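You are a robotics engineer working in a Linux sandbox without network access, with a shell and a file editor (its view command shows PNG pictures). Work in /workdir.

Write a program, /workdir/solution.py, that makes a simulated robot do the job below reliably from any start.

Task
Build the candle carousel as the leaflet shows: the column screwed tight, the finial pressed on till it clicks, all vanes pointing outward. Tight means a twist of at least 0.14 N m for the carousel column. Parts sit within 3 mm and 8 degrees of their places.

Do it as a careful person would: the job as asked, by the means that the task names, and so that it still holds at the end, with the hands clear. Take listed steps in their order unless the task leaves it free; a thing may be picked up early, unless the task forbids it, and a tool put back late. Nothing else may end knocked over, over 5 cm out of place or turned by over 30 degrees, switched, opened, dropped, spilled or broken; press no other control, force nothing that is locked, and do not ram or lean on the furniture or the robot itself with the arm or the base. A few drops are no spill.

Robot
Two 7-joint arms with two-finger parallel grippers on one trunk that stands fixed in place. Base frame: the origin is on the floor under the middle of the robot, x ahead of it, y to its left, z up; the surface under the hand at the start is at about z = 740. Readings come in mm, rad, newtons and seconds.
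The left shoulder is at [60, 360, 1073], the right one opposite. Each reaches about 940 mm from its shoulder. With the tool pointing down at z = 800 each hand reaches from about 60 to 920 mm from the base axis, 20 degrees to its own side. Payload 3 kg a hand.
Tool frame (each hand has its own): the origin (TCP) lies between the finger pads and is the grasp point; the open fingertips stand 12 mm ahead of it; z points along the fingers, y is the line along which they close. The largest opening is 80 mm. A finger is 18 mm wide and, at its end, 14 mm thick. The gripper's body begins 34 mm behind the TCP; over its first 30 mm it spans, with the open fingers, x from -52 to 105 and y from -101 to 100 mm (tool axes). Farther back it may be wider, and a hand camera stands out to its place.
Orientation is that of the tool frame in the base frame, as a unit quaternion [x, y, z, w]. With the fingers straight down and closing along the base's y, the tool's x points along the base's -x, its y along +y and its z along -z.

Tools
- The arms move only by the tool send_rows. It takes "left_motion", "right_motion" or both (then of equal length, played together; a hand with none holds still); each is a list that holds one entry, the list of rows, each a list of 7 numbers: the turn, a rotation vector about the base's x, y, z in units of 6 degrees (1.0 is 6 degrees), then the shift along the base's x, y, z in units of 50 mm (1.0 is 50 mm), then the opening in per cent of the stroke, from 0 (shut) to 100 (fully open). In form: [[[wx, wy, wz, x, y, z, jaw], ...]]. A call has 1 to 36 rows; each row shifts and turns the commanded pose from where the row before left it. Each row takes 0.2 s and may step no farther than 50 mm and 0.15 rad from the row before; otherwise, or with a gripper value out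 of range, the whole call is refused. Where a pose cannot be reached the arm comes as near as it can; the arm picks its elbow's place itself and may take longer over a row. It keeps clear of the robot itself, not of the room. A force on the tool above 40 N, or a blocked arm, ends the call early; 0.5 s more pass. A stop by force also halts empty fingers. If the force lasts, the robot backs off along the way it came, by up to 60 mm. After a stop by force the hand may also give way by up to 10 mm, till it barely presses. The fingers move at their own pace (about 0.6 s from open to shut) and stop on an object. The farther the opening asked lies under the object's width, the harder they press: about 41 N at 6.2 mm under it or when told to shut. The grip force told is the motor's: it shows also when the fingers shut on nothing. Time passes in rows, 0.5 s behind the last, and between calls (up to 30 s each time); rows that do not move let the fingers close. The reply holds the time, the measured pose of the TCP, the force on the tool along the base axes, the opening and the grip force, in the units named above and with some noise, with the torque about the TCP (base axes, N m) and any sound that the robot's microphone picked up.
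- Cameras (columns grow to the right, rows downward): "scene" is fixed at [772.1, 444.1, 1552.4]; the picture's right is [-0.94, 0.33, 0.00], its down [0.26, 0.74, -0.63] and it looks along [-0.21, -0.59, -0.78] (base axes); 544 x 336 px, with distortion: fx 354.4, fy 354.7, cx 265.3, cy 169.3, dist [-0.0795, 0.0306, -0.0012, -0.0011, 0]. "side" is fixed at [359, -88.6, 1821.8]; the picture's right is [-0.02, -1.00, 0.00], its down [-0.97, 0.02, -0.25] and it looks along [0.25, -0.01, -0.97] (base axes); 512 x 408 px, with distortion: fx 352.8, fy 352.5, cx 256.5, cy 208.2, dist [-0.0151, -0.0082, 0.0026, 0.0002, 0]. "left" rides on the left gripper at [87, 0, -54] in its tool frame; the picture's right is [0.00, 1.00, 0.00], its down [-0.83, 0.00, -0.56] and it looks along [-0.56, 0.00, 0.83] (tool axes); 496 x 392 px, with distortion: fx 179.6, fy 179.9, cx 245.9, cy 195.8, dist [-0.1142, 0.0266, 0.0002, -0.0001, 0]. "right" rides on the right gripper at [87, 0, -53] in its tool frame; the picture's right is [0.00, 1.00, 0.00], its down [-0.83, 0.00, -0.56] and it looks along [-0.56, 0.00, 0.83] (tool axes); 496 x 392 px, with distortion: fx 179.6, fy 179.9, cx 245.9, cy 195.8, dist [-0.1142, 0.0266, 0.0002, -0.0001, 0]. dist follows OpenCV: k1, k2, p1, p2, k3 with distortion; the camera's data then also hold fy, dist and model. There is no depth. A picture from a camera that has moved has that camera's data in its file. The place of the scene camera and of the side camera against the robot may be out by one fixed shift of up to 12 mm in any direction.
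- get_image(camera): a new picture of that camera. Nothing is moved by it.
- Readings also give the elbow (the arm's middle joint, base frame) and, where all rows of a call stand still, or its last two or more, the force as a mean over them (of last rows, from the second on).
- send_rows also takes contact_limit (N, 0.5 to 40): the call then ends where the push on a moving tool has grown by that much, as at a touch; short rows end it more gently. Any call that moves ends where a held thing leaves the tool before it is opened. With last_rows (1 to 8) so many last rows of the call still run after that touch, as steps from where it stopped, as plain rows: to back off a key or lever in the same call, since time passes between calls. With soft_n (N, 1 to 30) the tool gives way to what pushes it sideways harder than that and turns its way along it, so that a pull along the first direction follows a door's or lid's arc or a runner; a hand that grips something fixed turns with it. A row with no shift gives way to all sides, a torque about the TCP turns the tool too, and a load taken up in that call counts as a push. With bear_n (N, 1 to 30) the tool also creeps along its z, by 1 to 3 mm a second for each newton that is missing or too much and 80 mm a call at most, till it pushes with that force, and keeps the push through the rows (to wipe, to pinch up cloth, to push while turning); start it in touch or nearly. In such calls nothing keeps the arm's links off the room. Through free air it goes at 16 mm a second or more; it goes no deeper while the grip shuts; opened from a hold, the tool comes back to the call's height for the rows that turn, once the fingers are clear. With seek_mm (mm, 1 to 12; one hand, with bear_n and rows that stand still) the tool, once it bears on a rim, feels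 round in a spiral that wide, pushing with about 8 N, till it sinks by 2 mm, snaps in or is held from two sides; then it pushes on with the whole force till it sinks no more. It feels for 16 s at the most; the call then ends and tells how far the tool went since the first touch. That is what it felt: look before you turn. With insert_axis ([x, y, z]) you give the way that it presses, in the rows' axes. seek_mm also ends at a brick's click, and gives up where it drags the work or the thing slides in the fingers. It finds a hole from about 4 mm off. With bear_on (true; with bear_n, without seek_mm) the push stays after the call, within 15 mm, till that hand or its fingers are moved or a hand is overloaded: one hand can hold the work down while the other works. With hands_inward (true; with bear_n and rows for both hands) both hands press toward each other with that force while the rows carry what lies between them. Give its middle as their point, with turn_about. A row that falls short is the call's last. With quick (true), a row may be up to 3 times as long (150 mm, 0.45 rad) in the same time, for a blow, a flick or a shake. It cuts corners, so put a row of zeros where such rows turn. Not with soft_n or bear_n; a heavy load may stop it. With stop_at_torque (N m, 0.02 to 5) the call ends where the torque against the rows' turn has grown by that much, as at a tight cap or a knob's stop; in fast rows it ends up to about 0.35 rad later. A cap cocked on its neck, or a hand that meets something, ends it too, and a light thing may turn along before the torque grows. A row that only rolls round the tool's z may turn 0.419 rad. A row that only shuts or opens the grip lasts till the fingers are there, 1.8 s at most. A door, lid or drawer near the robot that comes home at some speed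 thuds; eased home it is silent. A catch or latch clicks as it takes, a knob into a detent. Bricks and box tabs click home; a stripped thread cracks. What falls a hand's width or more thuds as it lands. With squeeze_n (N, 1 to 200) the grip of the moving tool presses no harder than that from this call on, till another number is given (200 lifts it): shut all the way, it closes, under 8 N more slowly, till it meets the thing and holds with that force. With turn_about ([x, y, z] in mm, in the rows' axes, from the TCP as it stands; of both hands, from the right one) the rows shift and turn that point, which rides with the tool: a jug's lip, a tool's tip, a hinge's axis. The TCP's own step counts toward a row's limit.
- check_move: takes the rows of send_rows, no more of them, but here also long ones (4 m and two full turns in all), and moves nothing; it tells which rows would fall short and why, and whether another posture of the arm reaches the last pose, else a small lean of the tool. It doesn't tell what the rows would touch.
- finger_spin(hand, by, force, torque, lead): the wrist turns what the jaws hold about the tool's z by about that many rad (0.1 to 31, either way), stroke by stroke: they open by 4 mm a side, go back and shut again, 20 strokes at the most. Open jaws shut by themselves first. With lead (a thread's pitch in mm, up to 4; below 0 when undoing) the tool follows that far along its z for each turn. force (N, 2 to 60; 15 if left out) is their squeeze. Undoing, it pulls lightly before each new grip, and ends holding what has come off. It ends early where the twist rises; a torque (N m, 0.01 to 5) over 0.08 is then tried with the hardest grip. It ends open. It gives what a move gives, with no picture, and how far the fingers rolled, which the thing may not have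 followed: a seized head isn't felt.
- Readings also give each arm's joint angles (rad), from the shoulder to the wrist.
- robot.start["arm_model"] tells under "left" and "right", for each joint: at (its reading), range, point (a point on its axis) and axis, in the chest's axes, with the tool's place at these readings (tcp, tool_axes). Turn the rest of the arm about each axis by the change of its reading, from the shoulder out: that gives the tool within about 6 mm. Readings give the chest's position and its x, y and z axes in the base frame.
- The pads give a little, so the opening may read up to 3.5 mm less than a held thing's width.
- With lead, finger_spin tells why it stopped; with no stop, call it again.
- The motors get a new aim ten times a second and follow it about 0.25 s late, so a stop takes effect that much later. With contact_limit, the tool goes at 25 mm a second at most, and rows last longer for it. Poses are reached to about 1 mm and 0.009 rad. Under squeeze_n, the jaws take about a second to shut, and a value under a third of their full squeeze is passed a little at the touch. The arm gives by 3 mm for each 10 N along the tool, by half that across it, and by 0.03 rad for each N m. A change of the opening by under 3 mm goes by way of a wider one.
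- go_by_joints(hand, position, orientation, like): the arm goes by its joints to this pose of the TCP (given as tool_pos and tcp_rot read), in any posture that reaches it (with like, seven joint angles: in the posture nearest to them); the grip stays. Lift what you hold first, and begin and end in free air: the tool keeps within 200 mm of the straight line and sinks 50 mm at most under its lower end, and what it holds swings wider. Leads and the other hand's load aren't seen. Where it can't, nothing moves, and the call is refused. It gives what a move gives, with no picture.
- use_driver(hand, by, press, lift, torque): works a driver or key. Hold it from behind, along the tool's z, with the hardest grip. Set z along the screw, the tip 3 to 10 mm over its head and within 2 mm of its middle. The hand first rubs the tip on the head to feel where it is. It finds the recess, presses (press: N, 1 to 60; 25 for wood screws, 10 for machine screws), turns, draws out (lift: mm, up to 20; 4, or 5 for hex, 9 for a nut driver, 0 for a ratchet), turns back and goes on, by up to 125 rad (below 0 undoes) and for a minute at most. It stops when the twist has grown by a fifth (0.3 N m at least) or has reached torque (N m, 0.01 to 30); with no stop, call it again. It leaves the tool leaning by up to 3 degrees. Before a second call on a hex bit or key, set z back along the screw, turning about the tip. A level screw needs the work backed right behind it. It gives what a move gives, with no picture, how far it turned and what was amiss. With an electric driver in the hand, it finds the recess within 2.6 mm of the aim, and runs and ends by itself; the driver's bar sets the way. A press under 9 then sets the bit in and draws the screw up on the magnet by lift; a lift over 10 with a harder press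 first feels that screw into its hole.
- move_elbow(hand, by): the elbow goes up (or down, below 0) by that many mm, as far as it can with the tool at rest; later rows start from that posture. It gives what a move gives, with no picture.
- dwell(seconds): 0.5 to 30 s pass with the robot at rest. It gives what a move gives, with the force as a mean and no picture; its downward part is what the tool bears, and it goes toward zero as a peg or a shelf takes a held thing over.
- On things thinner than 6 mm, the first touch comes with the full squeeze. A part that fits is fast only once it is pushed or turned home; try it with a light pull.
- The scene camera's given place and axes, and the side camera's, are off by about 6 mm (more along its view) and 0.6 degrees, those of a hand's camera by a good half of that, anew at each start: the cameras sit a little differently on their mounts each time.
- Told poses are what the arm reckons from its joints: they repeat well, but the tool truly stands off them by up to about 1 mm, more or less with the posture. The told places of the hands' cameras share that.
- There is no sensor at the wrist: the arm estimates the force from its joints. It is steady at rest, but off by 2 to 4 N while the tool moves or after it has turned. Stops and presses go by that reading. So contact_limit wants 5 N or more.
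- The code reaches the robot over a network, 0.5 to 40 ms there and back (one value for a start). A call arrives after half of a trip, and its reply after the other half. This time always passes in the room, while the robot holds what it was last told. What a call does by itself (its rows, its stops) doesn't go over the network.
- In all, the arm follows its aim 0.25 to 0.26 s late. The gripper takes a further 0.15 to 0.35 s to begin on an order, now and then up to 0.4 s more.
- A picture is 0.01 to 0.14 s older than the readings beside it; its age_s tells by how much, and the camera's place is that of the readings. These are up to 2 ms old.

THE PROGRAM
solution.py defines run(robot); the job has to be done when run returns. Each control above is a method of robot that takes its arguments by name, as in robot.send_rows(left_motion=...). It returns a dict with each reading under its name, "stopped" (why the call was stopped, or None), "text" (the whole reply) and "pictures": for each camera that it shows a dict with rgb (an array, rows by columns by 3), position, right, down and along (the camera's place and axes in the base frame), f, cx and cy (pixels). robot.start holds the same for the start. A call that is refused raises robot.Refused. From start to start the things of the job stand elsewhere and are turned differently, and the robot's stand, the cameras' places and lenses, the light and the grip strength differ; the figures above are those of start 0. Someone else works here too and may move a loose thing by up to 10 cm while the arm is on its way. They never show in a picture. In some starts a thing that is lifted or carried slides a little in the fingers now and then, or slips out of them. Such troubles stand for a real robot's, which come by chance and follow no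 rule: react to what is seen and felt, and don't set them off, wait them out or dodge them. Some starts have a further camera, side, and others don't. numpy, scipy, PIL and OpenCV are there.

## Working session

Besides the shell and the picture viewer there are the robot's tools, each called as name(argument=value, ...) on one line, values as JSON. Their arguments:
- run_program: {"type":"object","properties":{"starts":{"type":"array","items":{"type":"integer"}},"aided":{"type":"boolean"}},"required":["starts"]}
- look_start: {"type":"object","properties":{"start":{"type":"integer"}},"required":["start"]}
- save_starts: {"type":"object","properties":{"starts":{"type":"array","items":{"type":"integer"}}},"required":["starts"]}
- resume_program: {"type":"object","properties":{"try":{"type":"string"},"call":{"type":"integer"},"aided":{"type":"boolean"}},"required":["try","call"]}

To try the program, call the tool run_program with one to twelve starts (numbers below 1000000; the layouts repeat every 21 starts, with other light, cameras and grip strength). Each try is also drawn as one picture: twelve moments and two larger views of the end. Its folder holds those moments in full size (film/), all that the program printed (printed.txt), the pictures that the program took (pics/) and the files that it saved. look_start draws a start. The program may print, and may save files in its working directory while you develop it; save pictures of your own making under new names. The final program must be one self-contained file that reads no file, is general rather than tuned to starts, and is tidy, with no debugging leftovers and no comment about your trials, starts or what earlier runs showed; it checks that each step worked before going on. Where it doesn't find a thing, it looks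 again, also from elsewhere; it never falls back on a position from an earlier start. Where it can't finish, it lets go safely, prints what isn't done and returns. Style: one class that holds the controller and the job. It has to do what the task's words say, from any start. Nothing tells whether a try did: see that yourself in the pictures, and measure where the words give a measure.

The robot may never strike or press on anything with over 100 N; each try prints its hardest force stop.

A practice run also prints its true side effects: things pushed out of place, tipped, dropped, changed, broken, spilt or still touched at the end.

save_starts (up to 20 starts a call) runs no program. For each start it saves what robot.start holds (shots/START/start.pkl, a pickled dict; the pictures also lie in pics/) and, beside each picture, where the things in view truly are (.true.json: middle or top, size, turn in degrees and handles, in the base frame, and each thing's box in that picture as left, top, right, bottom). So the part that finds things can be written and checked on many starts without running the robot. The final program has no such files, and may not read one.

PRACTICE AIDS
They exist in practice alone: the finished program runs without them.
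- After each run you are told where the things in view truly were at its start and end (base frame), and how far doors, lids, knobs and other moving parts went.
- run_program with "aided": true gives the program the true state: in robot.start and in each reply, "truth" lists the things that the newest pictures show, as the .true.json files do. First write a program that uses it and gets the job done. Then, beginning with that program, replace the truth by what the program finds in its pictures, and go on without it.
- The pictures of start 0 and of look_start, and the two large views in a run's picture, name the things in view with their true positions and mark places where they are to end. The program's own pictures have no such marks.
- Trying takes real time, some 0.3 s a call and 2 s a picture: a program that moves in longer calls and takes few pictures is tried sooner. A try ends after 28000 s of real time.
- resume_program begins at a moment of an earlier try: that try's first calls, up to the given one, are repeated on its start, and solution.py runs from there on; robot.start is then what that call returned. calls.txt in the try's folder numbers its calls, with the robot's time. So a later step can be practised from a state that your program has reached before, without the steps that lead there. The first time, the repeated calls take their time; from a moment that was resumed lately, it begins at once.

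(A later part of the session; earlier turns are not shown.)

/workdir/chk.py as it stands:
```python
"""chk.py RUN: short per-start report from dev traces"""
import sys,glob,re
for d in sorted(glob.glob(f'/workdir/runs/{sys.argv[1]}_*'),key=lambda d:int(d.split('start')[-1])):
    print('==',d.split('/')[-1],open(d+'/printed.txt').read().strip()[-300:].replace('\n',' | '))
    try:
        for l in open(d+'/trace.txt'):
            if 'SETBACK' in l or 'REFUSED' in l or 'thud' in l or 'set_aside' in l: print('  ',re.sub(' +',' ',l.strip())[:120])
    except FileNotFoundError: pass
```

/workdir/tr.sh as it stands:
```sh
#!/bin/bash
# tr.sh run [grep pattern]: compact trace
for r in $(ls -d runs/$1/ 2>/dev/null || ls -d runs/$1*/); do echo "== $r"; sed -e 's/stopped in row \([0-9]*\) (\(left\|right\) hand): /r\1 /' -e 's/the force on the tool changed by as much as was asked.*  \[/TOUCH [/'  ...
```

```bash
cd /workdir && python3 chk.py 029 2>&1 | head -150; ls
```

```text
== 029_start52 The carousel is built.
   16 23 set_aside vane[ 713 -218 751]
   32 72 set_aside vane[ 592 -389 751]
   539 701 SETBACK the vane slipped out
   835 1106 SETBACK the vane has slid too far in the fingers
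== 029_start53 The carousel is built.
   20 54 set_aside vane[ 752 -242 751]
   36 85 set_aside vane[ 747 -328 757]
== 029_start54 The carousel is built.
   16 23 set_aside vane[ 814 -135 751]
   739 941 set_aside vane[ 919 -495 751]
   756 978 SETBACK a vane had to be laid elsewhere first
== 029_start55 The carousel is built.
   16 22 set_aside vane[ 604 -270 751]
   32 70 set_aside vane[ 761 -302 751]
   66 132 SETBACK the base isn't where it was
   87 173 set_aside vane[ 671 -342 765]
   105 202 set_aside vane[ 818 -474 751]
== 029_start56 The carousel is built.
   17 22 set_aside vane[ 683 -237 751]
   33 65 set_aside vane[ 757 -217 751]
== 029_start57 The carousel is built.
   679 874 set_aside vane[ 599 -528 751]
   696 908 SETBACK a vane had to be laid elsewhere first
   769 1008 set_aside vane[ 753 -525 766]
   788 1046 SETBACK a vane had to be laid elsewhere first
== 029_start58 The carousel is built.
   16 21 set_aside vane[ 669 -264 751]
   33 69 set_aside vane[ 449 -128 751]
   49 97 set_aside vane[ 854 -430 751]
   801 1034 SETBACK the vane has slid too far in the fingers
== 029_start59 The carousel is built.
   20 56 set_aside vane[ 713 -267 751]
   47 94 set_aside vane[712 -34 753]
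== 029_start60 The carousel is built.
   20 58 set_aside vane[ 774 -323 751]
   36 89 set_aside vane[ 882 -510 751]
   46 123 SETBACK the grip on the vane is 0 mm wide
   59 144 set_aside vane[ 888 -501 750]
   215 348 SETBACK the tealight slipped out
   729 977 set_aside vane[ 888 -501 750]
   729 977 set_aside vane[ 754 -601 762]
   747 1024 SETBACK a vane had to be laid elsewhere first
   818 1116 set_aside vane[ 888 -501 750]
   818 1116 SETBACK no hand gets at a vane
   824 1139 set_aside vane[ 889 -501 749]
   824 1139 SETBACK no hand gets at a vane
   830 1161 set_aside vane[ 888 -502 751]
   830 1161 SETBACK no hand gets at a vane
   850 1214 set_aside vane[ 888 -502 751]
   850 1214 SETBACK no hand gets at a vane
   854 1234 set_aside vane[ 888 -502 751]
   854 1234 SETBACK no hand gets at a vane
   858 1252 set_aside vane[ 888 -502 751]
   858 1252 SETBACK no hand gets at a vane
   862 1270 set_aside vane[ 887 -502 751]
   862 1270 SETBACK no hand gets at a vane
   882 1320 set_aside vane[ 888 -502 751]
   882 1320 SETBACK no hand gets at a vane
   885 1337 set_aside vane[ 889 -502 751]
   885 1337 SETBACK no hand gets at a vane
   889 1356 set_aside vane[ 888 -501 751]
   889 1356 SETBACK no hand gets at a vane
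   893 1372 set_aside vane[ 888 -502 751]
   893 1372 SETBACK no hand gets at a vane
   911 1418 set_aside vane[ 888 -502 751]
   911 1418 SETBACK no hand gets at a vane
   914 1433 set_aside vane[ 888 -502 751]
   914 1433 SETBACK no hand gets at a vane
   919 1457 set_aside vane[ 889 -501 751]
   919 1457 SETBACK no hand gets at a vane
   925 1479 set_aside vane[ 888 -502 751]
   925 1479 SETBACK no hand gets at a vane
   944 1532 set_aside vane[ 888 -502 751]
   944 1532 SETBACK no hand gets at a vane
   948 1549 set_aside vane[ 888 -501 751]
   948 1549 SETBACK no hand gets at a vane
   954 1572 set_aside vane[ 888 -502 751]
   954 1572 SETBACK no hand gets at a vane
   958 1588 set_aside vane[ 888 -503 751]
   958 1588 SETBACK no hand gets at a vane
   972 1622 set_aside vane[ 888 -501 751]
   972 1622 SETBACK no hand gets at a vane
   977 1648 set_aside vane[ 888 -502 751]
   977 1648 SETBACK no hand gets at a vane
   982 1669 set_aside vane[ 888 -502 751]
   982 1669 SETBACK no hand gets at a vane
   986 1687 set_aside vane[ 888 -502 751]
   998 1719 ! go_by_joints stopped (right hand): the held thing left the tool; the commanded pose is now the measured thud 
   998 1719 SETBACK the vane slipped out
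   1018 1759 set_aside vane[ 837 -539 751]
   1034 1801 SETBACK a vane had to be laid elsewhere first
== 029_start67 The carousel is built.
   21 49 set_aside vane[ 827 -336 751]
   161 240 SETBACK the tealight slipped out
   629 834 ! go_by_joints stopped (right hand): the held thing left the tool; the commanded pose is now the measured thud [
   629 834 SETBACK the vane slipped out
   725 948 SETBACK the vane has slid too far in the fingers
   872 1157 set_aside vane[ 927 -471 751]
   889 1201 SETBACK a vane had to be laid elsewhere first
== 029_start69 The carousel is built.
   21 59 set_aside vane[766 -69 751]
   38 92 set_aside vane[ 719 -246 751]
   211 300 SETBACK the tealight slipped out
   814 1105 set_aside vane[ 779 -431 756]
   835 1144 SETBACK a vane had to be laid elsewhere first
== 029_start71 The carousel is built.
   20 56 set_aside vane[ 653 -167 751]
   47 105 SETBACK the holder slipped out
   60 130 SETBACK the holder isn't where it was
   450 607 SETBACK the vane slipped out
   819 1049 set_aside vane[ 925 -498 751]
   836 1092 SETBACK a vane had to be laid elsewhere first
   913 1195 set_aside vane[ 813 -476 757]
   934 1234 SETBACK a vane had to be laid elsewhere first
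   994 1322 SETBACK the right hand was stopped: stopped in row 4 (right hand): the force on the tool passed its limit at 40
   1066 1447 SETBACK the vane meets something above its place
   1122 1558 SETBACK the vane slipped out
__pycache__
a.py
b.py
bak
build.sh
c1.py
cache
cal.pkl
chk.py
core.py
dev.py
dev2.py
dv.py
e.py
e1.py
e10.py
e11.py
e12.py
e2.py
e3.py
e4.py
e5.py
e6.py
e7.py
e8.py
e9.py
ed.py
g.py
lib_truth.py
m1.py
m2.py
m3.py
m4.py
m5.py
m6.py
m7.py
m8.py
mk.py
mont.py
o1.txt
o2.txt
off.py
p1.py
p2.py
p3.py
pics
q.py
q2.py
q3.py
runs
shots
show.py
solution.py
src
st.py
start0
sv.py
t1.py
t2.py
t3.py
t4.py
t4s.sh
t5.py
t6.py
t7.py
tr.sh
v
vlib.py
x_drop.py
x_noroom.py
x_vanes.py
xh.py
xlib.py
```

```bash
cd /workdir
./tr.sh 029_start71 . 200 | awk '$1>=935 && $1<=1130' | head -150
```

```text
 939 1244 -> vane[511 71 751] 2 0.92 err [0. 0. -0.3] tilt 90/90
 940 1247 take right vane[511 71 751] ('ends', 0, 1, 0)1.3
 943 1252 locate vane 1 0.89/0.89 moved [-0.4 -0.6 -0. ] err [-0.4 -0.6 -0.3] tilt 90/90
 947 1256 locate vane 2 0.85/0.82 moved [0.3 0.1 -0.2] err [-0.1 -0.5 -0.5] tilt 90/90
 949 1259 pass_on right blade
 952 1266 hold right 0.73 op 38.9 off [0.2 0.1 0.1] [0. 0.4 -0.1] err [0.1 -0.7 -0.6] tilt 90/90
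 952 1266 take left vane[512 74 839] ('blade', 0.0, -1, 0)1.2
 959 1272 locate vane 3 0.81/0.82 moved [-0.3 1.1 1. ] err [0.1 0.3 1.1] tilt 90/90
 963 1276 locate vane 4 0.79/0.71 moved [0.2 -0.6 -0.4] err [0.1 -0. -0.1] tilt 90/90
 966 1281 pass_on left top
 968 1284 hold left 0.85 op 1.4 off [2. 0. -3.1] [-0.1 -0. 0. ] err [0.7 -1. -1.6] tilt 45/45
 968 1284 take right vane[512 79 831] ('top', 0.0, 1, 0)1.1
 975 1290 locate vane 3 0.74/0.82 moved [-1.4 1.2 1. ] err [-0.7 0. -0.6] tilt 44/45
 979 1294 locate vane 4 0.71/0.66 moved [-0. 0. -0.2] err [-0.7 0. -0.7] tilt 43/45
 983 1302 insert right vane
 990 1316 hold right 0.65 op 11.3 off [0.3 -0. 0.3] [0. 0.6 -0. ] err [-0.1 -0.5 -0.4] tilt 0/1
 990 1316 locate hub 2 0.79/0.83 moved [-0.4 1. 0.1] err [-0.2 -0.2 -0.7] tilt 1/1
 990 1316 locate hub 2 0.79/0.81 moved [0. 0. 0.1] err [-0.1 -0.2 -0.7] tilt 1/1
 993 1321 settled [-1.6 0.3 -21.8]
 994 1322 ! send_rows r4 the force on the tool passed its limit at 40 N (the reading [791.7 -83.6 959.2] F [-2.5, 3.1, 9.2]
 994 1322 SETBACK the right hand was stopped: r4 the force on the tool passed its limit at 40 N (the readings are from after the stop); the commanded pose is now the measured one
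 995 1323 put_down right
1001 1336 mount vane
1001 1336 search vane[510 70 762]
1007 1351 -> vane[499 96 751] 2 0.80 err [0.9 -0.1 -0.3] tilt 90/90
1008 1356 take right vane[499 96 751] ('ends', 0, 1, 0)1.0
1012 1363 locate vane 1 0.88/0.88 moved [-1. -0.3 -0. ] err [-0. -0.4 -0.4] tilt 90/90
1016 1368 locate vane 2 0.84/0.80 moved [0.3 0. -0.2] err [0.2 -0.3 -0.6] tilt 90/90
1018 1372 pass_on right blade
1021 1378 hold right 0.76 op 38.9 off [0.1 0.1 0.1] [-0. 0.6 0. ] err [0.2 0.7 -0.7] tilt 90/90
1021 1378 take left vane[512 75 839] ('blade', 0.0, 1, 0)1.5
1028 1386 locate vane 3 0.86/0.82 moved [0.6 -0.2 0.7] err [0.5 0.2 0.1] tilt 91/90
1032 1390 locate vane 4 0.87/0.93 moved [0. -0.1 -0.1] err [0.6 0.2 -0. ] tilt 90/90
1035 1395 pass_on left top
1038 1406 hold left 0.71 op 1.4 off [0.5 0. -0.5] [-0.1 -0.4 0. ] err [-0.1 0.3 0. ] tilt 45/45
1038 1406 take right vane[510 79 834] ('top', 0.0, 1, 0)0.9
1045 1411 locate vane 3 0.77/0.80 moved [-0.1 0.4 -0.8] err [0.5 0.7 -0.7] tilt 45/45
1049 1416 locate vane 4 0.73/0.62 moved [-0.3 -0.2 0.3] err [-0.6 0.5 -0.6] tilt 45/45
1054 1426 insert right vane
1061 1441 hold right 0.70 op 11.3 off [0.7 0.1 -1.3] [-0. -1.7 0.1] err [0.4 -1.2 -0.6] tilt 2/2
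1061 1441 locate hub 2 0.72/0.73 moved [0.2 0. 0.1] err [0.1 -0.1 -0.6] tilt 2/2
1061 1441 locate hub 2 0.74/0.75 moved [-0. 0.1 0.1] err [0. -0.1 -0.5] tilt 2/2
1064 1446 settled [-2.1 0.3 -21.6]
1065 1447 pressed True short [3.7 -0.7 43.6] z 920.4 F [-3.6, -2.0, 5.5]
1066 1447 hold right 0.41 op 11.3 off [1.1 0.1 -1.4] [-0. -2.6 0.1] err [0.3 -1.2 -1.4] tilt 3/4
1066 1447 SETBACK the vane meets something above its place
1067 1449 put_down right
1073 1462 survey
1089 1488 hub[775 -54 902] 0.00 vane[810 -2 902] 1.00 vane[740 -107 899] 1.00 vane[838 -58 899] 1.00 vane[747 2 903] 1.00 vane[712 -50 902] 1.00 vane[515 96 751] 0.79
1089 1488 find_carousel
1089 1488 search base[775 -54 751]
1093 1500 -> base[776 -54 751] 2 0.87 err [0.7 -1. -0.8] tilt 0/0
1093 1500 locate base 2 0.90/0.95 moved [0.6 -0.1 0.1] err [1.3 -1.1 -0.8] tilt 0/0
1093 1500 locate hub 2 0.72/0.72 moved [-1.4 0.8 -0. ] err [0.5 -0.4 -0.8] tilt 1/2
1093 1500 mount vane
1093 1500 take right vane[515 96 751] ('ends', 0, 1, 0)1.1
1096 1516 locate vane 1 0.89/0.89 moved [-0.6 0.2 -0. ] err [-0.4 -0.6 -0.4] tilt 90/90
1100 1520 locate vane 2 0.84/0.77 moved [0.2 -0. -0.2] err [-0.2 -0.7 -0.6] tilt 90/90
1102 1523 pass_on right blade
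1106 1531 hold right 0.74 op 38.9 off [0.5 0.1 0.4] [0. 0.6 -0.1] err [0.1 0.3 -0.2] tilt 90/90
1106 1531 take left vane[512 74 875] ('blade', 0.0, 1, 0)1.0
1113 1539 locate vane 3 0.84/0.79 moved [0.3 -0.3 -0.1] err [0.5 0.2 0.1] tilt 90/90
1117 1543 locate vane 4 0.86/0.91 moved [-0.1 -0. -0. ] err [0.5 0. -0.1] tilt 91/90
1120 1548 pass_on left top
1122 1558 ! go_by_joints stopped (left hand): the held thing left the tool; the commanded pose is now the measured [510.8 94.2 894.7] F [-6.7, -10.3, -0.7]
1122 1558 SETBACK the vane slipped out
1124 1560 mount vane
1124 1560 search vane[511 81 780]
1129 1572 -> vane[525 213 751] 2 0.78 err [-0.1 -0.3 -0.3] tilt 90/90
1130 1575 take right vane[525 213 751] ('ends', 1, 1, 0)0.7
```

```bash
cd /workdir && cat src/50_handle* | head -420
```

```text
    # ---------------------------------------------------------------- handling

    def glance(self, hand, *offsets):
        """Pictures from where the hand is and from the offsets (tool axes) that are free."""
        start, points, views = self.aim[hand], self.obstacles(hand), [self.look(hand)]
        for offset in offsets:
            goal = start @ shift(offset)
            joints = self.solve(hand, goal, self.joints(hand))
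            if (joints is not None and self.arm_gap(hand, joints, points) > 0
                    and min(gaps(goal, self.opening(hand), points, self.load(hand))) > 3):
                self.line(hand, goal)
                views.append(self.look(hand))
        return views

    def hands_near(self, thing):
        return sorted(HANDS, key=lambda hand: norm(thing.pose[:3, 3] - self.shoulder(hand)))

    def grasp_options(self, thing, grasps):
        options = []
        for grasp in grasps:
            tool = thing.pose @ grasp.pose
            options.append(Record(grasp=grasp, tool=tool, hover=tool @ shift(0, 0, -55), opening=grasp.opening,
                                  cost=grasp.cost + np.arccos(np.clip(-tool[2, 2], -1, 1))))
        return options

    def close_in(self, hand, thing, grasp):
        """From the hover, measure a thing and bring the fingers round it; returns how the hand is off the grasp.

        Returns None where the thing has shifted meanwhile.
        """
        slack = self.slack(thing)
        views = self.glance(hand, *([(0, 35, -10), (0, -35, -10)] if thing.tumbled or slack is FREE else []))
        self.locate(thing, views, slack)
        if not self.held[OTHER[hand]] and self.try_reversed(thing, views, slack):
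            raise RuntimeError(f"the {thing.kind.name} lies the other way round")
        self.line(hand, thing.pose @ grasp.pose @ shift(0, 0, -45))
        touched = self.line(hand, thing.pose @ grasp.pose @ shift(0, 0, -4), 25, contact_limit=7)
        for _ in range(3):
            touched = self.line(hand, thing.pose @ grasp.pose, 8, contact_limit=7) or touched
            views.append(self.look(hand))
            if not self.glimpse(thing, views, slack):
                return None
            off = inverse(thing.pose @ grasp.pose) @ self.pose(hand)
            if np.all(np.abs(off[:3, 3]) < [1.2, 1.5, 1.5]) or (touched and abs(off[1, 3]) > 3):
                break
        return off if norm(off[:3, 3]) < 4 else None

    def take(self, hand, thing, option):
        """Go to a thing and grip it."""
        grasp = option.grasp
        self.grip(hand, grasp.opening)
        self.travel(hand, option.hover, option.joints)
        self.busy[hand] = True
        for _ in range(2):
            if (off := self.close_in(hand, thing, grasp)) is not None:
                break
            self.line(hand, self.aim[hand] @ shift(0, 0, -55), 100)
        else:
            thing.score = 0.0
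            raise RuntimeError(f"the fingers don't get round the {thing.kind.name}")
        self.grip(hand, 0, squeeze=7 if grasp.role == "pinch" else 200)
        if grasp.role == "pinch":
            self.grip(hand, 0, squeeze=20)
            grasp.width = self.opening(hand)
        if not max(0.7, grasp.width - 6) < self.opening(hand) < grasp.width + 6:
            thing.score = 0.0
            raise RuntimeError(f"the grip on the {thing.kind.name} is {self.opening(hand):.0f} mm wide")
        thing.grasp = grasp
        thing.hold = grasp.pose @ shift(off[0, 3], 0, off[2, 3]) @ turn(Y * np.arcsin(off[0, 2]))
        self.held[hand], self.held[OTHER[hand]] = thing, None

    def lose(self, hand):
        thing, self.held[hand] = self.held[hand], None
        thing.pose = shift(0, 0, TABLE - apply(thing.pose, thing.kind.corners)[:, 2].min()) @ thing.pose
        thing.score, thing.tumbled = 0.0, True
        return thing

    def check_hold(self, hand):
        """See that the hand still holds its thing, and whether that has slid or turned in the fingers."""
        thing, view = self.held[hand], self.look(hand)
        if self.opening(hand) < 0.6 * thing.grasp.width:
            raise RuntimeError(f"the {self.lose(hand).kind.name} slipped out")
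        before = view.tool @ inverse(thing.hold)

        def match(way, length, slack, handicap):
            thing.pose = shift(way * length) @ before
            self.fit(thing, [view], slack, axes=frame(np.zeros(3), way, view.tool[:3, 1])[:3, :3])
            return self.judge(thing, [view]).score - handicap, thing.pose

        ahead, across = view.tool[:3, 2], view.tool[:3, 1]
        matches = [match(ahead, 0, [0.15, 0.1, 0.1, 0.003, 0.003, 0.003], 0)]
        for slack, handicap in (([0.15, 0.1, 4, 0.003, 0.003, 0.003], 0.05), ([0.5, 0.1, 4, 0.003, 0.2, 0.003], 0.1)):
            if max(score for score, _ in matches) < 0.8:
                matches += [match(way, length, slack, handicap) for length in (0, 3, 6, 9)
                            for way in (ahead, unit(across * across[2] - Z))]
        score, thing.pose = max(matches, key=lambda pair: pair[0])
        edges = self.edges(thing, view)
        believed = edges.outline.sum() > 20 and score > PLAUSIBLE * min(1, 1.8 * edges.outline.sum() / edges.expected)
        thing.pose = self.pose(hand) @ inverse(inverse(thing.pose) @ view.tool if believed else thing.hold)
        self.shove(thing, thing.pose)

    def rack_under(self, thing):
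        """The rack, if a vane stands in one of its slots."""
        for rack in self.loose(RACK) if thing.kind is VANE and thing.pose[2, 2] > 0.98 else []:
            if np.all(np.abs(apply(inverse(rack.pose), thing.pose[:3, 3])) < [100, 70, 14]):
                return rack
        return None

    def sees_resting(self, hand, thing):
        """Whether the hand's camera shows a thing on the table at about its place."""
        view, pose = self.look(hand), thing.pose
        self.fit(thing, [view], RESTING, (3, 1.5, 1.5))
        score, thing.pose = self.judge(thing, [view]).score, pose
        return score > 0.4

    def pick(self, hand, thing, option):
        """Grip a thing and lift it clear; what is caught in something, or takes the rack along, is put back."""
        self.park(OTHER[hand])
        self.take(hand, thing, option)
        self.clicked &= thing.kind is not FINIAL
        gripped, rack = self.aim[hand], self.rack_under(thing)
        watched = rack and self.sees_resting(hand, rack)
        caught = self.line(hand, shift(0, 0, 35 if rack else 25) @ gripped, 20 if rack else 40, contact_limit=15)
        if caught or (watched and not self.sees_resting(hand, rack)):
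            self.line(hand, gripped, 20, contact_limit=10)
            self.let_go(hand, 5)
            thing.score = 0.0
            raise RuntimeError(f"the {thing.kind.name} is caught")

    def let_go(self, hand, play, back=55):
        """Stop pressing, open the fingers by play on each side, and draw back."""
        if norm(self.pose(hand)[:3, 3] - self.aim[hand][:3, 3]) > 1:
            self.line(hand, self.pose(hand), 20)
        self.held[hand] = None
        self.grip(hand, min(80, self.opening(hand) + 2 + 2 * play))
        self.line(hand, self.aim[hand] @ shift(0, 0, -back), 100)
        self.busy[hand] = False

    def put_down(self, hand):
        """Lay what the hand holds on a free spot, in its usual way of resting if that can be."""
        thing = self.held[hand]
        ways = layings(thing.kind, thing.hold, self.opening(hand))
        ways += [(5, grounded(thing.kind, pose)) for pose in (thing.pose, fingers_down(0 * Z) @ inverse(thing.hold))]
        options = []
        for (cost, pose), (crowding, spot), yaw in itertools.product(ways, self.free_spots(), deg(np.arange(0, 360, 30))):
            tool = shift(spot) @ turn(Z * yaw) @ pose @ thing.hold
            options.append(Record(tool=tool, hover=shift(0, 0, 25) @ tool, opening=self.opening(hand) + 12,
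                                  tumbled=cost > 0, cost=cost + crowding + norm(spot - self.aim[hand][:3, 3]) / 500))
        self.park(OTHER[hand])
        option = self.choose(hand, options, self.obstacles(hand))
        if not option:
            raise RuntimeError(f"there is no place to put the {thing.kind.name} down")
        self.travel(hand, option.hover, option.joints)
        self.line(hand, shift(0, 0, -5) @ option.tool, 15, contact_limit=6)
        self.let_go(hand, 5)
        thing.score, thing.tumbled = 0.0, option.tumbled

    def lower(self, hand):
        """As a last resort, set what the hand holds down on whatever is under it."""
        self.line(hand, shift(0, 0, TABLE + 10 - self.aim[hand][2, 3]) @ self.aim[hand], 25, contact_limit=6)
        self.let_go(hand, 5)

    def set_aside(self, thing):
        """Move a thing, gripped in any way by either hand, to where it can be taken properly; False if none gets at it."""
        def laying(option):
            return min([cost for cost, _ in layings(thing.kind, option.grasp.pose, option.grasp.width)], default=3)

        for _ in range(4 if thing.kind is VANE else 1):
            grasps = pinches(thing.pose, self.random, self.rack_under(thing)) if thing.kind is VANE else thing.kind.grasps
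            options = self.grasp_options(thing, grasps)
            for hand in self.hands_near(thing):
                if option := self.choose(hand, options, self.obstacles(hand, alone=True), laying):
                    self.pick(hand, thing, option)
                    self.put_down(hand)
                    return True
        return False

    def pass_on(self, giver, role):
        """Hand the held thing to the other hand, low over a free part of the table."""
        thing, taker = self.held[giver], OTHER[giver]
        options, spots = [], self.free_spots()
        for grasp in fitting(thing.kind, thing.hold, self.opening(giver), role):
            ways = {giver: thing.hold[:3, 2], taker: grasp.pose[:3, 2]}
            local = frame((thing.hold[:3, 3] + grasp.pose[:3, 3]) / 2, ways["left"] - ways["right"],
                          ways["left"] + ways["right"] + 0.01 * thing.hold[:3, 0])
            for (crowding, spot), height, yaw, roll in itertools.product(spots, (100, 135, 180), (0, -25, 25), (0, -30, 30)):
                pose = frame(spot + height * Z, bearing(deg(yaw - 90)), -Z) @ turn(Z * deg(roll)) @ inverse(local)
                tool, meeting = pose @ thing.hold, pose @ grasp.pose
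                options.append(Record(tool=tool, hover=tool @ shift(0, 0, -75), opening=self.opening(giver),
                                      cost=grasp.cost + crowding + height / 100 + abs(yaw) / 60 + abs(roll) / 60,
                                      taking=Record(grasp=grasp, tool=meeting, hover=meeting @ shift(0, 0, -65),
                                                    opening=grasp.opening, cost=0)))
        around = self.obstacles(taker, thing, alone=True)

        def taking(option):
            choice = self.choose(taker, [option.taking], around, margin=20)
            return choice and choice.total

        option = self.choose(giver, options, self.obstacles(giver), taking, margin=20)
        if not option:
            raise RuntimeError(f"the hands find no place to pass the {thing.kind.name}")
        self.travel(giver, option.tool, option.posture)
        self.check_hold(giver)
        option = self.choose(taker, self.grasp_options(thing, [option.taking.grasp]), around)
        if not option:
            raise RuntimeError(f"the {thing.kind.name} has turned away from the {taker} hand")
        self.take(taker, thing, option)
        self.let_go(giver, 7, back=75)
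```

```bash
cd /workdir && cat src/60_job* ; sed -n '983,997p' runs/029_start71/calls.txt | cut -c1-260
```

```text
    # --------------------------------------------------------------------- job

    def list_places(self):
        """The leaflet's steps: which kind of part goes where on which other."""
        def add(kind, on, offset):
            self.places.append(Record(kind=kind, on=on, offset=offset, thing=None))
            return self.places[-1]

        for holder in [add(HOLDER, self.base, recess) for recess in RECESSES]:
            add(TEALIGHT, holder, shift(0, 0, 2))
        column = add(COLUMN, self.base, shift(0, 0, BASE_TOP))
        hub = add(HUB, column, shift(0, 0, 117) @ turn(Z * deg(30)))
        add(FINIAL, hub, shift(0, 0, 36))
        for slot in SLOTS:
            add(VANE, hub, slot)

    def seat(self, place):
        return place.on.thing.pose @ place.offset

    def next_place(self):
        """The next empty place; for a vane the slot that points most to the left of the right arm's way."""
        empty = [place for place in self.places if not place.thing]
        if empty and empty[0].kind is VANE:
            way = bearing(heading(self.base.thing.pose[:3, 3] - self.shoulder("right")) + deg(120))
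            return max(empty, key=lambda place: self.seat(place)[:3, 0] @ way)
        return empty[0] if empty else None

    def seating(self, hand, place, hold, width):
        """The best way for a hand with this hold on a part to bring it to its place, or None."""
        options, kind = [], place.kind
        for yaw in np.linspace(0, 2 * np.pi, kind.fold or 18, endpoint=False):
            tool = self.seat(place) @ shift(0, 0, SEATS[kind.name].stop + 2) @ turn(Z * yaw) @ hold
            options.append(Record(yaw=yaw, tool=tool, hover=shift(0, 0, 50) @ tool, opening=width + 10, cost=0))
        beside = self.riders(place.on.thing) if kind is VANE else []
        return self.choose(hand, options, self.obstacles(hand, *beside, *self.loose(kind), alone=True))

    def passes(self, hand, kind, hold, role):
        """The roles by which the hands must take a part over in turn before it can be mounted."""
        if kind is VANE and hand == "right":
            return [] if stands_in_hand(hold) else ["blade", "top"]
        return [] if role == "top" else ["top"]

    def plan_pick(self, hand, thing, place, points):
        """The best grasp of a part from which the hands can go on to mount it, or None."""
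        costs = {}

        def further(option):
            grasp = option.grasp
            if grasp.family not in costs:
                roles = self.passes(hand, thing.kind, grasp.pose, grasp.role)
                if roles:
                    costs[grasp.family] = len(roles) / 2 if fitting(thing.kind, grasp.pose, grasp.width, roles[0], 3.5) else None
                elif thing.kind is VANE:
                    costs[grasp.family] = 0
                else:
                    seating = self.seating(hand, place, grasp.pose, grasp.width)
                    costs[grasp.family] = seating and seating.total
            return costs[grasp.family]

        grasps = thing.kind.grasps
        if thing.kind is VANE:
            grasps = [grasp for grasp in grasps if (grasp.role == "blade") == (hand == "left")]
        if thing.kind is COLUMN:
            grasps = [grasp for grasp in grasps if grasp.role != "top" or grasp.cost == 0]
        return self.choose(hand, self.grasp_options(thing, grasps), points, further)

    def make_room(self):
        """Set aside the vanes that the finished carousel would shut in."""
        finished = apply(self.base.thing.pose, FINISHED.skin)
        gone = self.loose(HOLDER, TEALIGHT, COLUMN, HUB, FINIAL)
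        for thing in self.supply(VANE):
            points = np.vstack([self.obstacles("right", *gone, alone=True), finished])
            near = norm(thing.pose[:2, 3] - self.base.thing.pose[:2, 3]) < 330
            if near and not self.plan_pick("right", thing, None, points):
                self.set_aside(thing)

    def fetch(self, parts, place):
        """Get one of the parts into a hand so that it can go to its place; returns that hand."""
        for thing in parts:
            plans = [(hand, plan) for hand in HANDS
                     if (plan := self.plan_pick(hand, thing, place, self.obstacles(hand, alone=True)))]
            if plans:
                break
            if self.on_carousel(thing) and self.set_aside(thing):
                raise RuntimeError(f"a {place.kind.name} had to be taken off the carousel first")
        else:
            if any(map(self.set_aside, parts)):
                raise RuntimeError(f"a {place.kind.name} had to be laid elsewhere first")
            for thing in parts:
                thing.score = 0.0
            raise RuntimeError(f"no hand gets at a {place.kind.name}")
        hand, plan = min(plans, key=lambda pair: pair[1].total)
        self.pick(hand, thing, plan)
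        for role in self.passes(hand, thing.kind, thing.hold, plan.grasp.role):
            self.pass_on(hand, role)
            hand = OTHER[hand]
        self.park(OTHER[hand])
        return hand

    def is_seated(self, thing, place, high=5):
        """Whether a part is in its place, and no higher than that, as nearly as pictures tell; the hub may have turned."""
        local = inverse(place.on.thing.pose) @ thing.pose
        if thing.kind is VANE:
            local = turn(Z * (heading(place.offset[:3, 3]) - heading(local[:3, 3]))) @ local
        off, level = inverse(place.offset) @ local, np.cos(deg(14))
        high += SEATS["column"].stop * (thing.kind is COLUMN)
        return norm(off[:2, 3]) < 6 and -6 < off[2, 3] < high and off[2, 2] > level and (thing.kind is not VANE or off[0, 0] > level)

    def entered(self, thing):
        """The empty place that a loose part has fallen into, or None. A holder may only seem to be in its shallow one."""
        empty = [place for place in self.places if place.kind is thing.kind and not place.thing and place.on.thing]
        if empty and thing.kind is not HOLDER:
            place = min(empty, key=lambda place: norm(self.seat(place)[:3, 3] - thing.pose[:3, 3]))
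            if self.is_seated(thing, place, high=14 if thing.kind is VANE or thing.kind is FINIAL else 6):
                return place
        return None

    def on_carousel(self, thing):
        """Whether a loose part lies on the base or on what it bears."""
        points = apply(inverse(self.base.thing.pose) @ thing.pose, thing.kind.skin)
        return np.any((norm(points[:, :2]) < 88) & (points[:, 2] > BASE_TOP - 6))

    def sight(self, hand, place):
        """From above a place, measure how the part is held and where the thing stands that is to bear it."""
        thing, parent = self.held[hand], place.on.thing
        aside = 0 if thing.kind is VANE else -30
        views = self.glance(hand, (aside, 35, 0), (aside, -35, 0))
        self.check_hold(hand)
        if thing.kind is VANE and not stands_in_hand(thing.hold):
            raise RuntimeError("the vane has slid too far in the fingers")
        if thing.kind is VANE:
            self.orient(parent, views, most=18)
        self.locate(parent, views, ROCKING if parent.kind is HUB or parent.kind is COLUMN else RESTING)

    def insert(self, hand, place):
        """Bring the held part over its place and lower it in; after a miss, feel beside, and now and then measure anew."""
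        thing, seat = self.held[hand], SEATS[place.kind.name]
        option = self.seating(hand, place, thing.hold, thing.grasp.width)
        if not option:
            raise RuntimeError(f"the {thing.kind.name} can't be brought to its place")
        self.travel(hand, option.hover, option.joints)
        axes = frame(np.zeros(3), Z, option.tool[:3, 1])[:3, :2]

        def goal(height, probe=(0, 0)):
            return shift(axes @ probe) @ self.seat(place) @ shift(0, 0, height) @ turn(Z * option.yaw) @ thing.hold

        def height():
            return apply(inverse(self.seat(place)), thing.pose[:3, 3])[2]

        def enters(probe):
            for force in (seat.force, seat.force + 5):
                self.line(hand, goal(seat.stop - 1 - force / 3, probe), 12, contact_limit=force)
                self.check_hold(hand)
                if thing.kind is FINIAL and self.clicked:
                    return True
                if thing.kind is not FINIAL and not seat.stop + 3 < height() < seat.entry - 4.5:
                    break
            return height() < seat.inside

        misses = []
        for _ in range(3):
            self.sight(hand, place)
            self.line(hand, goal(50))
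            self.line(hand, goal(seat.entry + 14), 60, contact_limit=8)
            clear, misses = seat.entry + 4, misses[3:]
            for _ in range(5):
                probe = likeliest(misses)
                self.settle(hand, goal(clear, probe), 25)
                if enters(probe):
                    return
                if height() > seat.entry + 6:
                    place.on.thing.score = 0.0
                    raise RuntimeError(f"the {thing.kind.name} meets something above its place")
                misses.append(difference(goal(height()), self.pose(hand))[0] @ axes)
                clear = max(seat.entry + 4, height() + 5)
                self.line(hand, shift(0, 0, clear + 1 - height()) @ self.pose(hand), 25)
                self.check_hold(hand)
            self.line(hand, goal(50), 60)
        raise RuntimeError(f"the {thing.kind.name} doesn't go into its place")

    def roll(self, hand, angle, step, **options):
        count = int(np.ceil(abs(angle) / step))
        return count > 0 and self.rows(hand, [(self.aim[hand][:3, 2] * angle / count, np.zeros(3))] * count, **options)

    def screw(self, hand, place, free):
        """Turn the gripped column down until it is tight; for the first free rad it surely runs freely.

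        The hand presses so that the base stays. When the column is home, the twist grows until the fingers slip and
        sink on it or the base turns along; either takes well over the twist that is asked for.
        """
        base, (low, high) = self.base.thing, self.model[hand]["range"][6]
        sense = np.sign(self.forward(hand, self.joints(hand))[2][6] @ self.aim[hand][:3, 2])

        def room(way):
            joint = self.joints(hand)[6]
            return max(0.0, (high - joint if way * sense > 0 else joint - low) - 0.5)

        def press(depth):
            self.line(hand, shift(0, 0, self.pose(hand)[2, 3] - self.aim[hand][2, 3] - depth) @ self.aim[hand], 20)

        stalls, axis = 0, self.aim[hand][:3, 3]
        for _ in range(20):
            self.grip(hand, 0, squeeze=30)
            press(3.5 if free > 4 else 6)
            if free > 0.4:
                start = room(1)
                self.roll(hand, min(start, free), 0.25, stop_at_torque=0.4)
                free -= start - room(1)
            else:
                level, yaw = self.pose(hand)[2, 3], heading(base.pose[:3, 0])
                sunk = dragged = False
                while room(1) > 0.3 and not (sunk or dragged):
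                    self.roll(hand, 0.3, 0.15)
                    level -= 0.3 * PITCH
                    self.orient(base, [self.look(hand)], most=24)
                    sunk, dragged = level - self.pose(hand)[2, 3] > 2, wrap(yaw - heading(base.pose[:3, 0])) > deg(7)
                stalls = stalls + sunk + 2 * dragged
            press(0)
            self.tight = stalls > 1
            if self.tight:
                return
            self.grip(hand, 40)
            self.roll(hand, -min(room(-1), 5.0), 0.41)
            self.glimpse(base, [self.look(hand)], RESTING)
            middle = apply(self.seat(place), (112 + max(0, free + 5) * PITCH) * Z)
            strayed = (middle - axis) * [1, 1, 0]
            middle -= unit(strayed) * min(norm(strayed), 2.5)
            self.settle(hand, shift(middle - self.aim[hand][:3, 3]) @ self.aim[hand], 20)
        raise RuntimeError("the column doesn't get tight")

    def regrip(self, thing):
        """Grip a part that stands in its place, in order to drive it home; returns the hand."""
        grasps = [grasp for grasp in thing.kind.grasps if grasp.role == "top" and (grasp.cost == 0 or thing.kind is VANE)]
        for hand in self.hands_near(thing):
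            option = self.choose(hand, self.grasp_options(thing, grasps), self.obstacles(hand, alone=True))
            if option:
                self.park(OTHER[hand])
                self.take(hand, thing, option)
                self.held[hand] = None
                return hand
        raise RuntimeError(f"no hand gets at the {thing.kind.name}")

    def index_hub(self, hand, place):
        """With the vane just put in, turn the hub on by a slot and to the leaflet's angle, and let it come to rest."""
        hub, centre = place.on.thing, place.on.thing.pose[:3, 3]
        angle = wrap(heading(self.base.thing.pose[:3, 0]) + deg(30) - heading(hub.pose[:3, 0]), deg(60))
        angle -= deg(60) if self.next_place() else 0
        self.line(hand, shift(0, 0, self.pose(hand)[2, 3] + 1 - self.aim[hand][2, 3]) @ self.aim[hand], 20)
        turns = [shift(centre) @ turn(Z * part) @ shift(-centre) for part in np.linspace(0, angle, 3 + int(abs(angle) / 0.1))]
        poses = [part @ self.aim[hand] for part in turns]
        self.rows(hand, [difference(*pair)[::-1] for pair in zip(poses, poses[1:])])
        self.shove(hub, turns[-1] @ hub.pose)
        self.grip(hand, self.opening(hand) + 4)
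        self.call("dwell", seconds=2)

    def confirm(self, hand, place):
        """Let go of a part and see that it sits in its place."""
        self.let_go(hand, 2 if place.kind is VANE else 5)
        thing, parent, views = place.thing, place.on.thing, self.glance(hand, (-25, 35, 0))
        if place.kind is VANE:
            self.orient(parent, views, most=24)
        elif place.kind is not FINIAL:
            self.glimpse(self.base.thing, views, RESTING)
            self.reseat()
        seated = self.sits(place, views, LEVEL if place.kind is COLUMN else ROCKING)
        if seated and place.kind is COLUMN and thing.pose[2, 3] - self.seat(place)[2, 3] > 4:
            self.tight = False
        self.reseat()
        if not seated:
            thing.score = 0.0
            raise RuntimeError(f"the {thing.kind.name} isn't seen in its place")

    def press_home(self, thing, place):
        """Grip a part that stands in its place, but isn't home, and press it down."""
        hand = self.regrip(thing)
        self.line(hand, shift(0, 0, -15) @ self.aim[hand], 12, contact_limit=SEATS[place.kind.name].force + 7)
        self.occupy(place, thing)
        self.confirm(hand, place)

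    def adopt(self, thing, place):
        """Go on with a part that has fallen into its place."""
        if thing.kind is VANE and not self.is_seated(thing, place, high=6):
            self.press_home(thing, place)
        else:
            self.occupy(place, thing)
            self.find_carousel()

    def mount(self, place):
        """Put a part in this place, or go on with one that has got into a place already."""
        if place.kind is HUB and not self.tight:
            hand = self.regrip(place.on.thing)
            self.screw(hand, place.on, free=0)
            return self.confirm(hand, place.on)
        if place.kind is VANE and not self.clicked and self.presses < 3:
            self.presses += 1
            top = next(place for place in self.places if place.kind is FINIAL)
            return self.press_home(top.thing, top)
        parts = self.supply(place.kind)
        for thing in parts:
            if entered := self.entered(thing):
                return self.adopt(thing, entered)
        hand = self.fetch(parts, place)
        self.insert(hand, place)
        self.occupy(place, self.held[hand])
        self.held[hand] = None
        if place.kind is COLUMN:
            self.screw(hand, place, free=18)
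        if place.kind is VANE:
            self.index_hub(hand, place)
        return self.confirm(hand, place)

    def occupy(self, place, thing):
        place.thing, thing.tumbled, thing.score = thing, False, 1.0
        thing.pose = self.seat(place) @ DROOP if thing.kind is VANE else self.seat(place)

    def recover(self):
        """Free both hands after a setback."""
        for hand in HANDS:
            if not self.held[hand] and self.busy[hand]:
                self.let_go(hand, 4)
        for hand in HANDS:
            if self.held[hand]:
                self.line(hand, shift(0, 0, 15) @ self.aim[hand], 40)
                self.put_down(hand)

    def work(self):
        """Go on with the job from whatever state it is in."""
        self.recover()
        if not self.base.thing or self.streak % 4 == 3:
            self.survey(twist=0.1 * self.streak)
        if any(part.score < PLAUSIBLE for part in [self.base.thing] + self.riders(self.base.thing)):
            self.find_carousel()
        if not any(place.thing for place in self.places) and self.streak < 6:
            self.make_room()
        while place := self.next_place():
            self.mount(place)
            self.streak = 0
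        if not self.audit():
            raise RuntimeError("not all parts are seen in their places")

    def build(self):
        for hand in HANDS:
            self.calibrate(hand, self.develop(hand, self.robot.start["pictures"][hand]))
        self.list_places()
        checked = any(self.attempt(self.work) for _ in range(SETBACKS))
        self.withdraw()
        undone = [place.kind.name for place in self.places if not place.thing]
        undone += ["tightening the column"] * (not self.tight) + ["the finial's click"] * (not self.clicked)
        undone += ["the last look at the carousel"] * (not checked)
        print("Not done: " + ", ".join(undone) + "." if undone else "The carousel is built.")

    def attempt(self, step, *arguments):
        """Take a step; where it goes wrong, say why and return False."""
        try:
            step(*arguments)
        except (RuntimeError, ValueError, self.robot.Refused) as setback:
            print(f"Setback: {setback}.")
            self.streak += 1
            return False
        return True

    def withdraw(self):
        """Leave both hands empty and clear of the work, as far as that can be."""
        self.attempt(self.recover)
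        for hand in HANDS:
            if self.held[hand]:
                self.attempt(self.lower, hand)
            self.attempt(self.park, hand)
983 1301.5 s go_by_joints
984 1310.0 s go_by_joints
985 1313.3 s go_by_joints
986 1314.8 s go_by_joints
987 1314.8 s get_image
988 1315.8 s send_rows
989 1315.8 s get_image
990 1315.8 s get_image
991 1318.0 s send_rows
992 1319.5 s send_rows
993 1321.0 s send_rows
994 1322.2 s send_rows
995 1323.1 s send_rows
996 1327.9 s go_by_joints
997 1330.2 s go_by_joints
```

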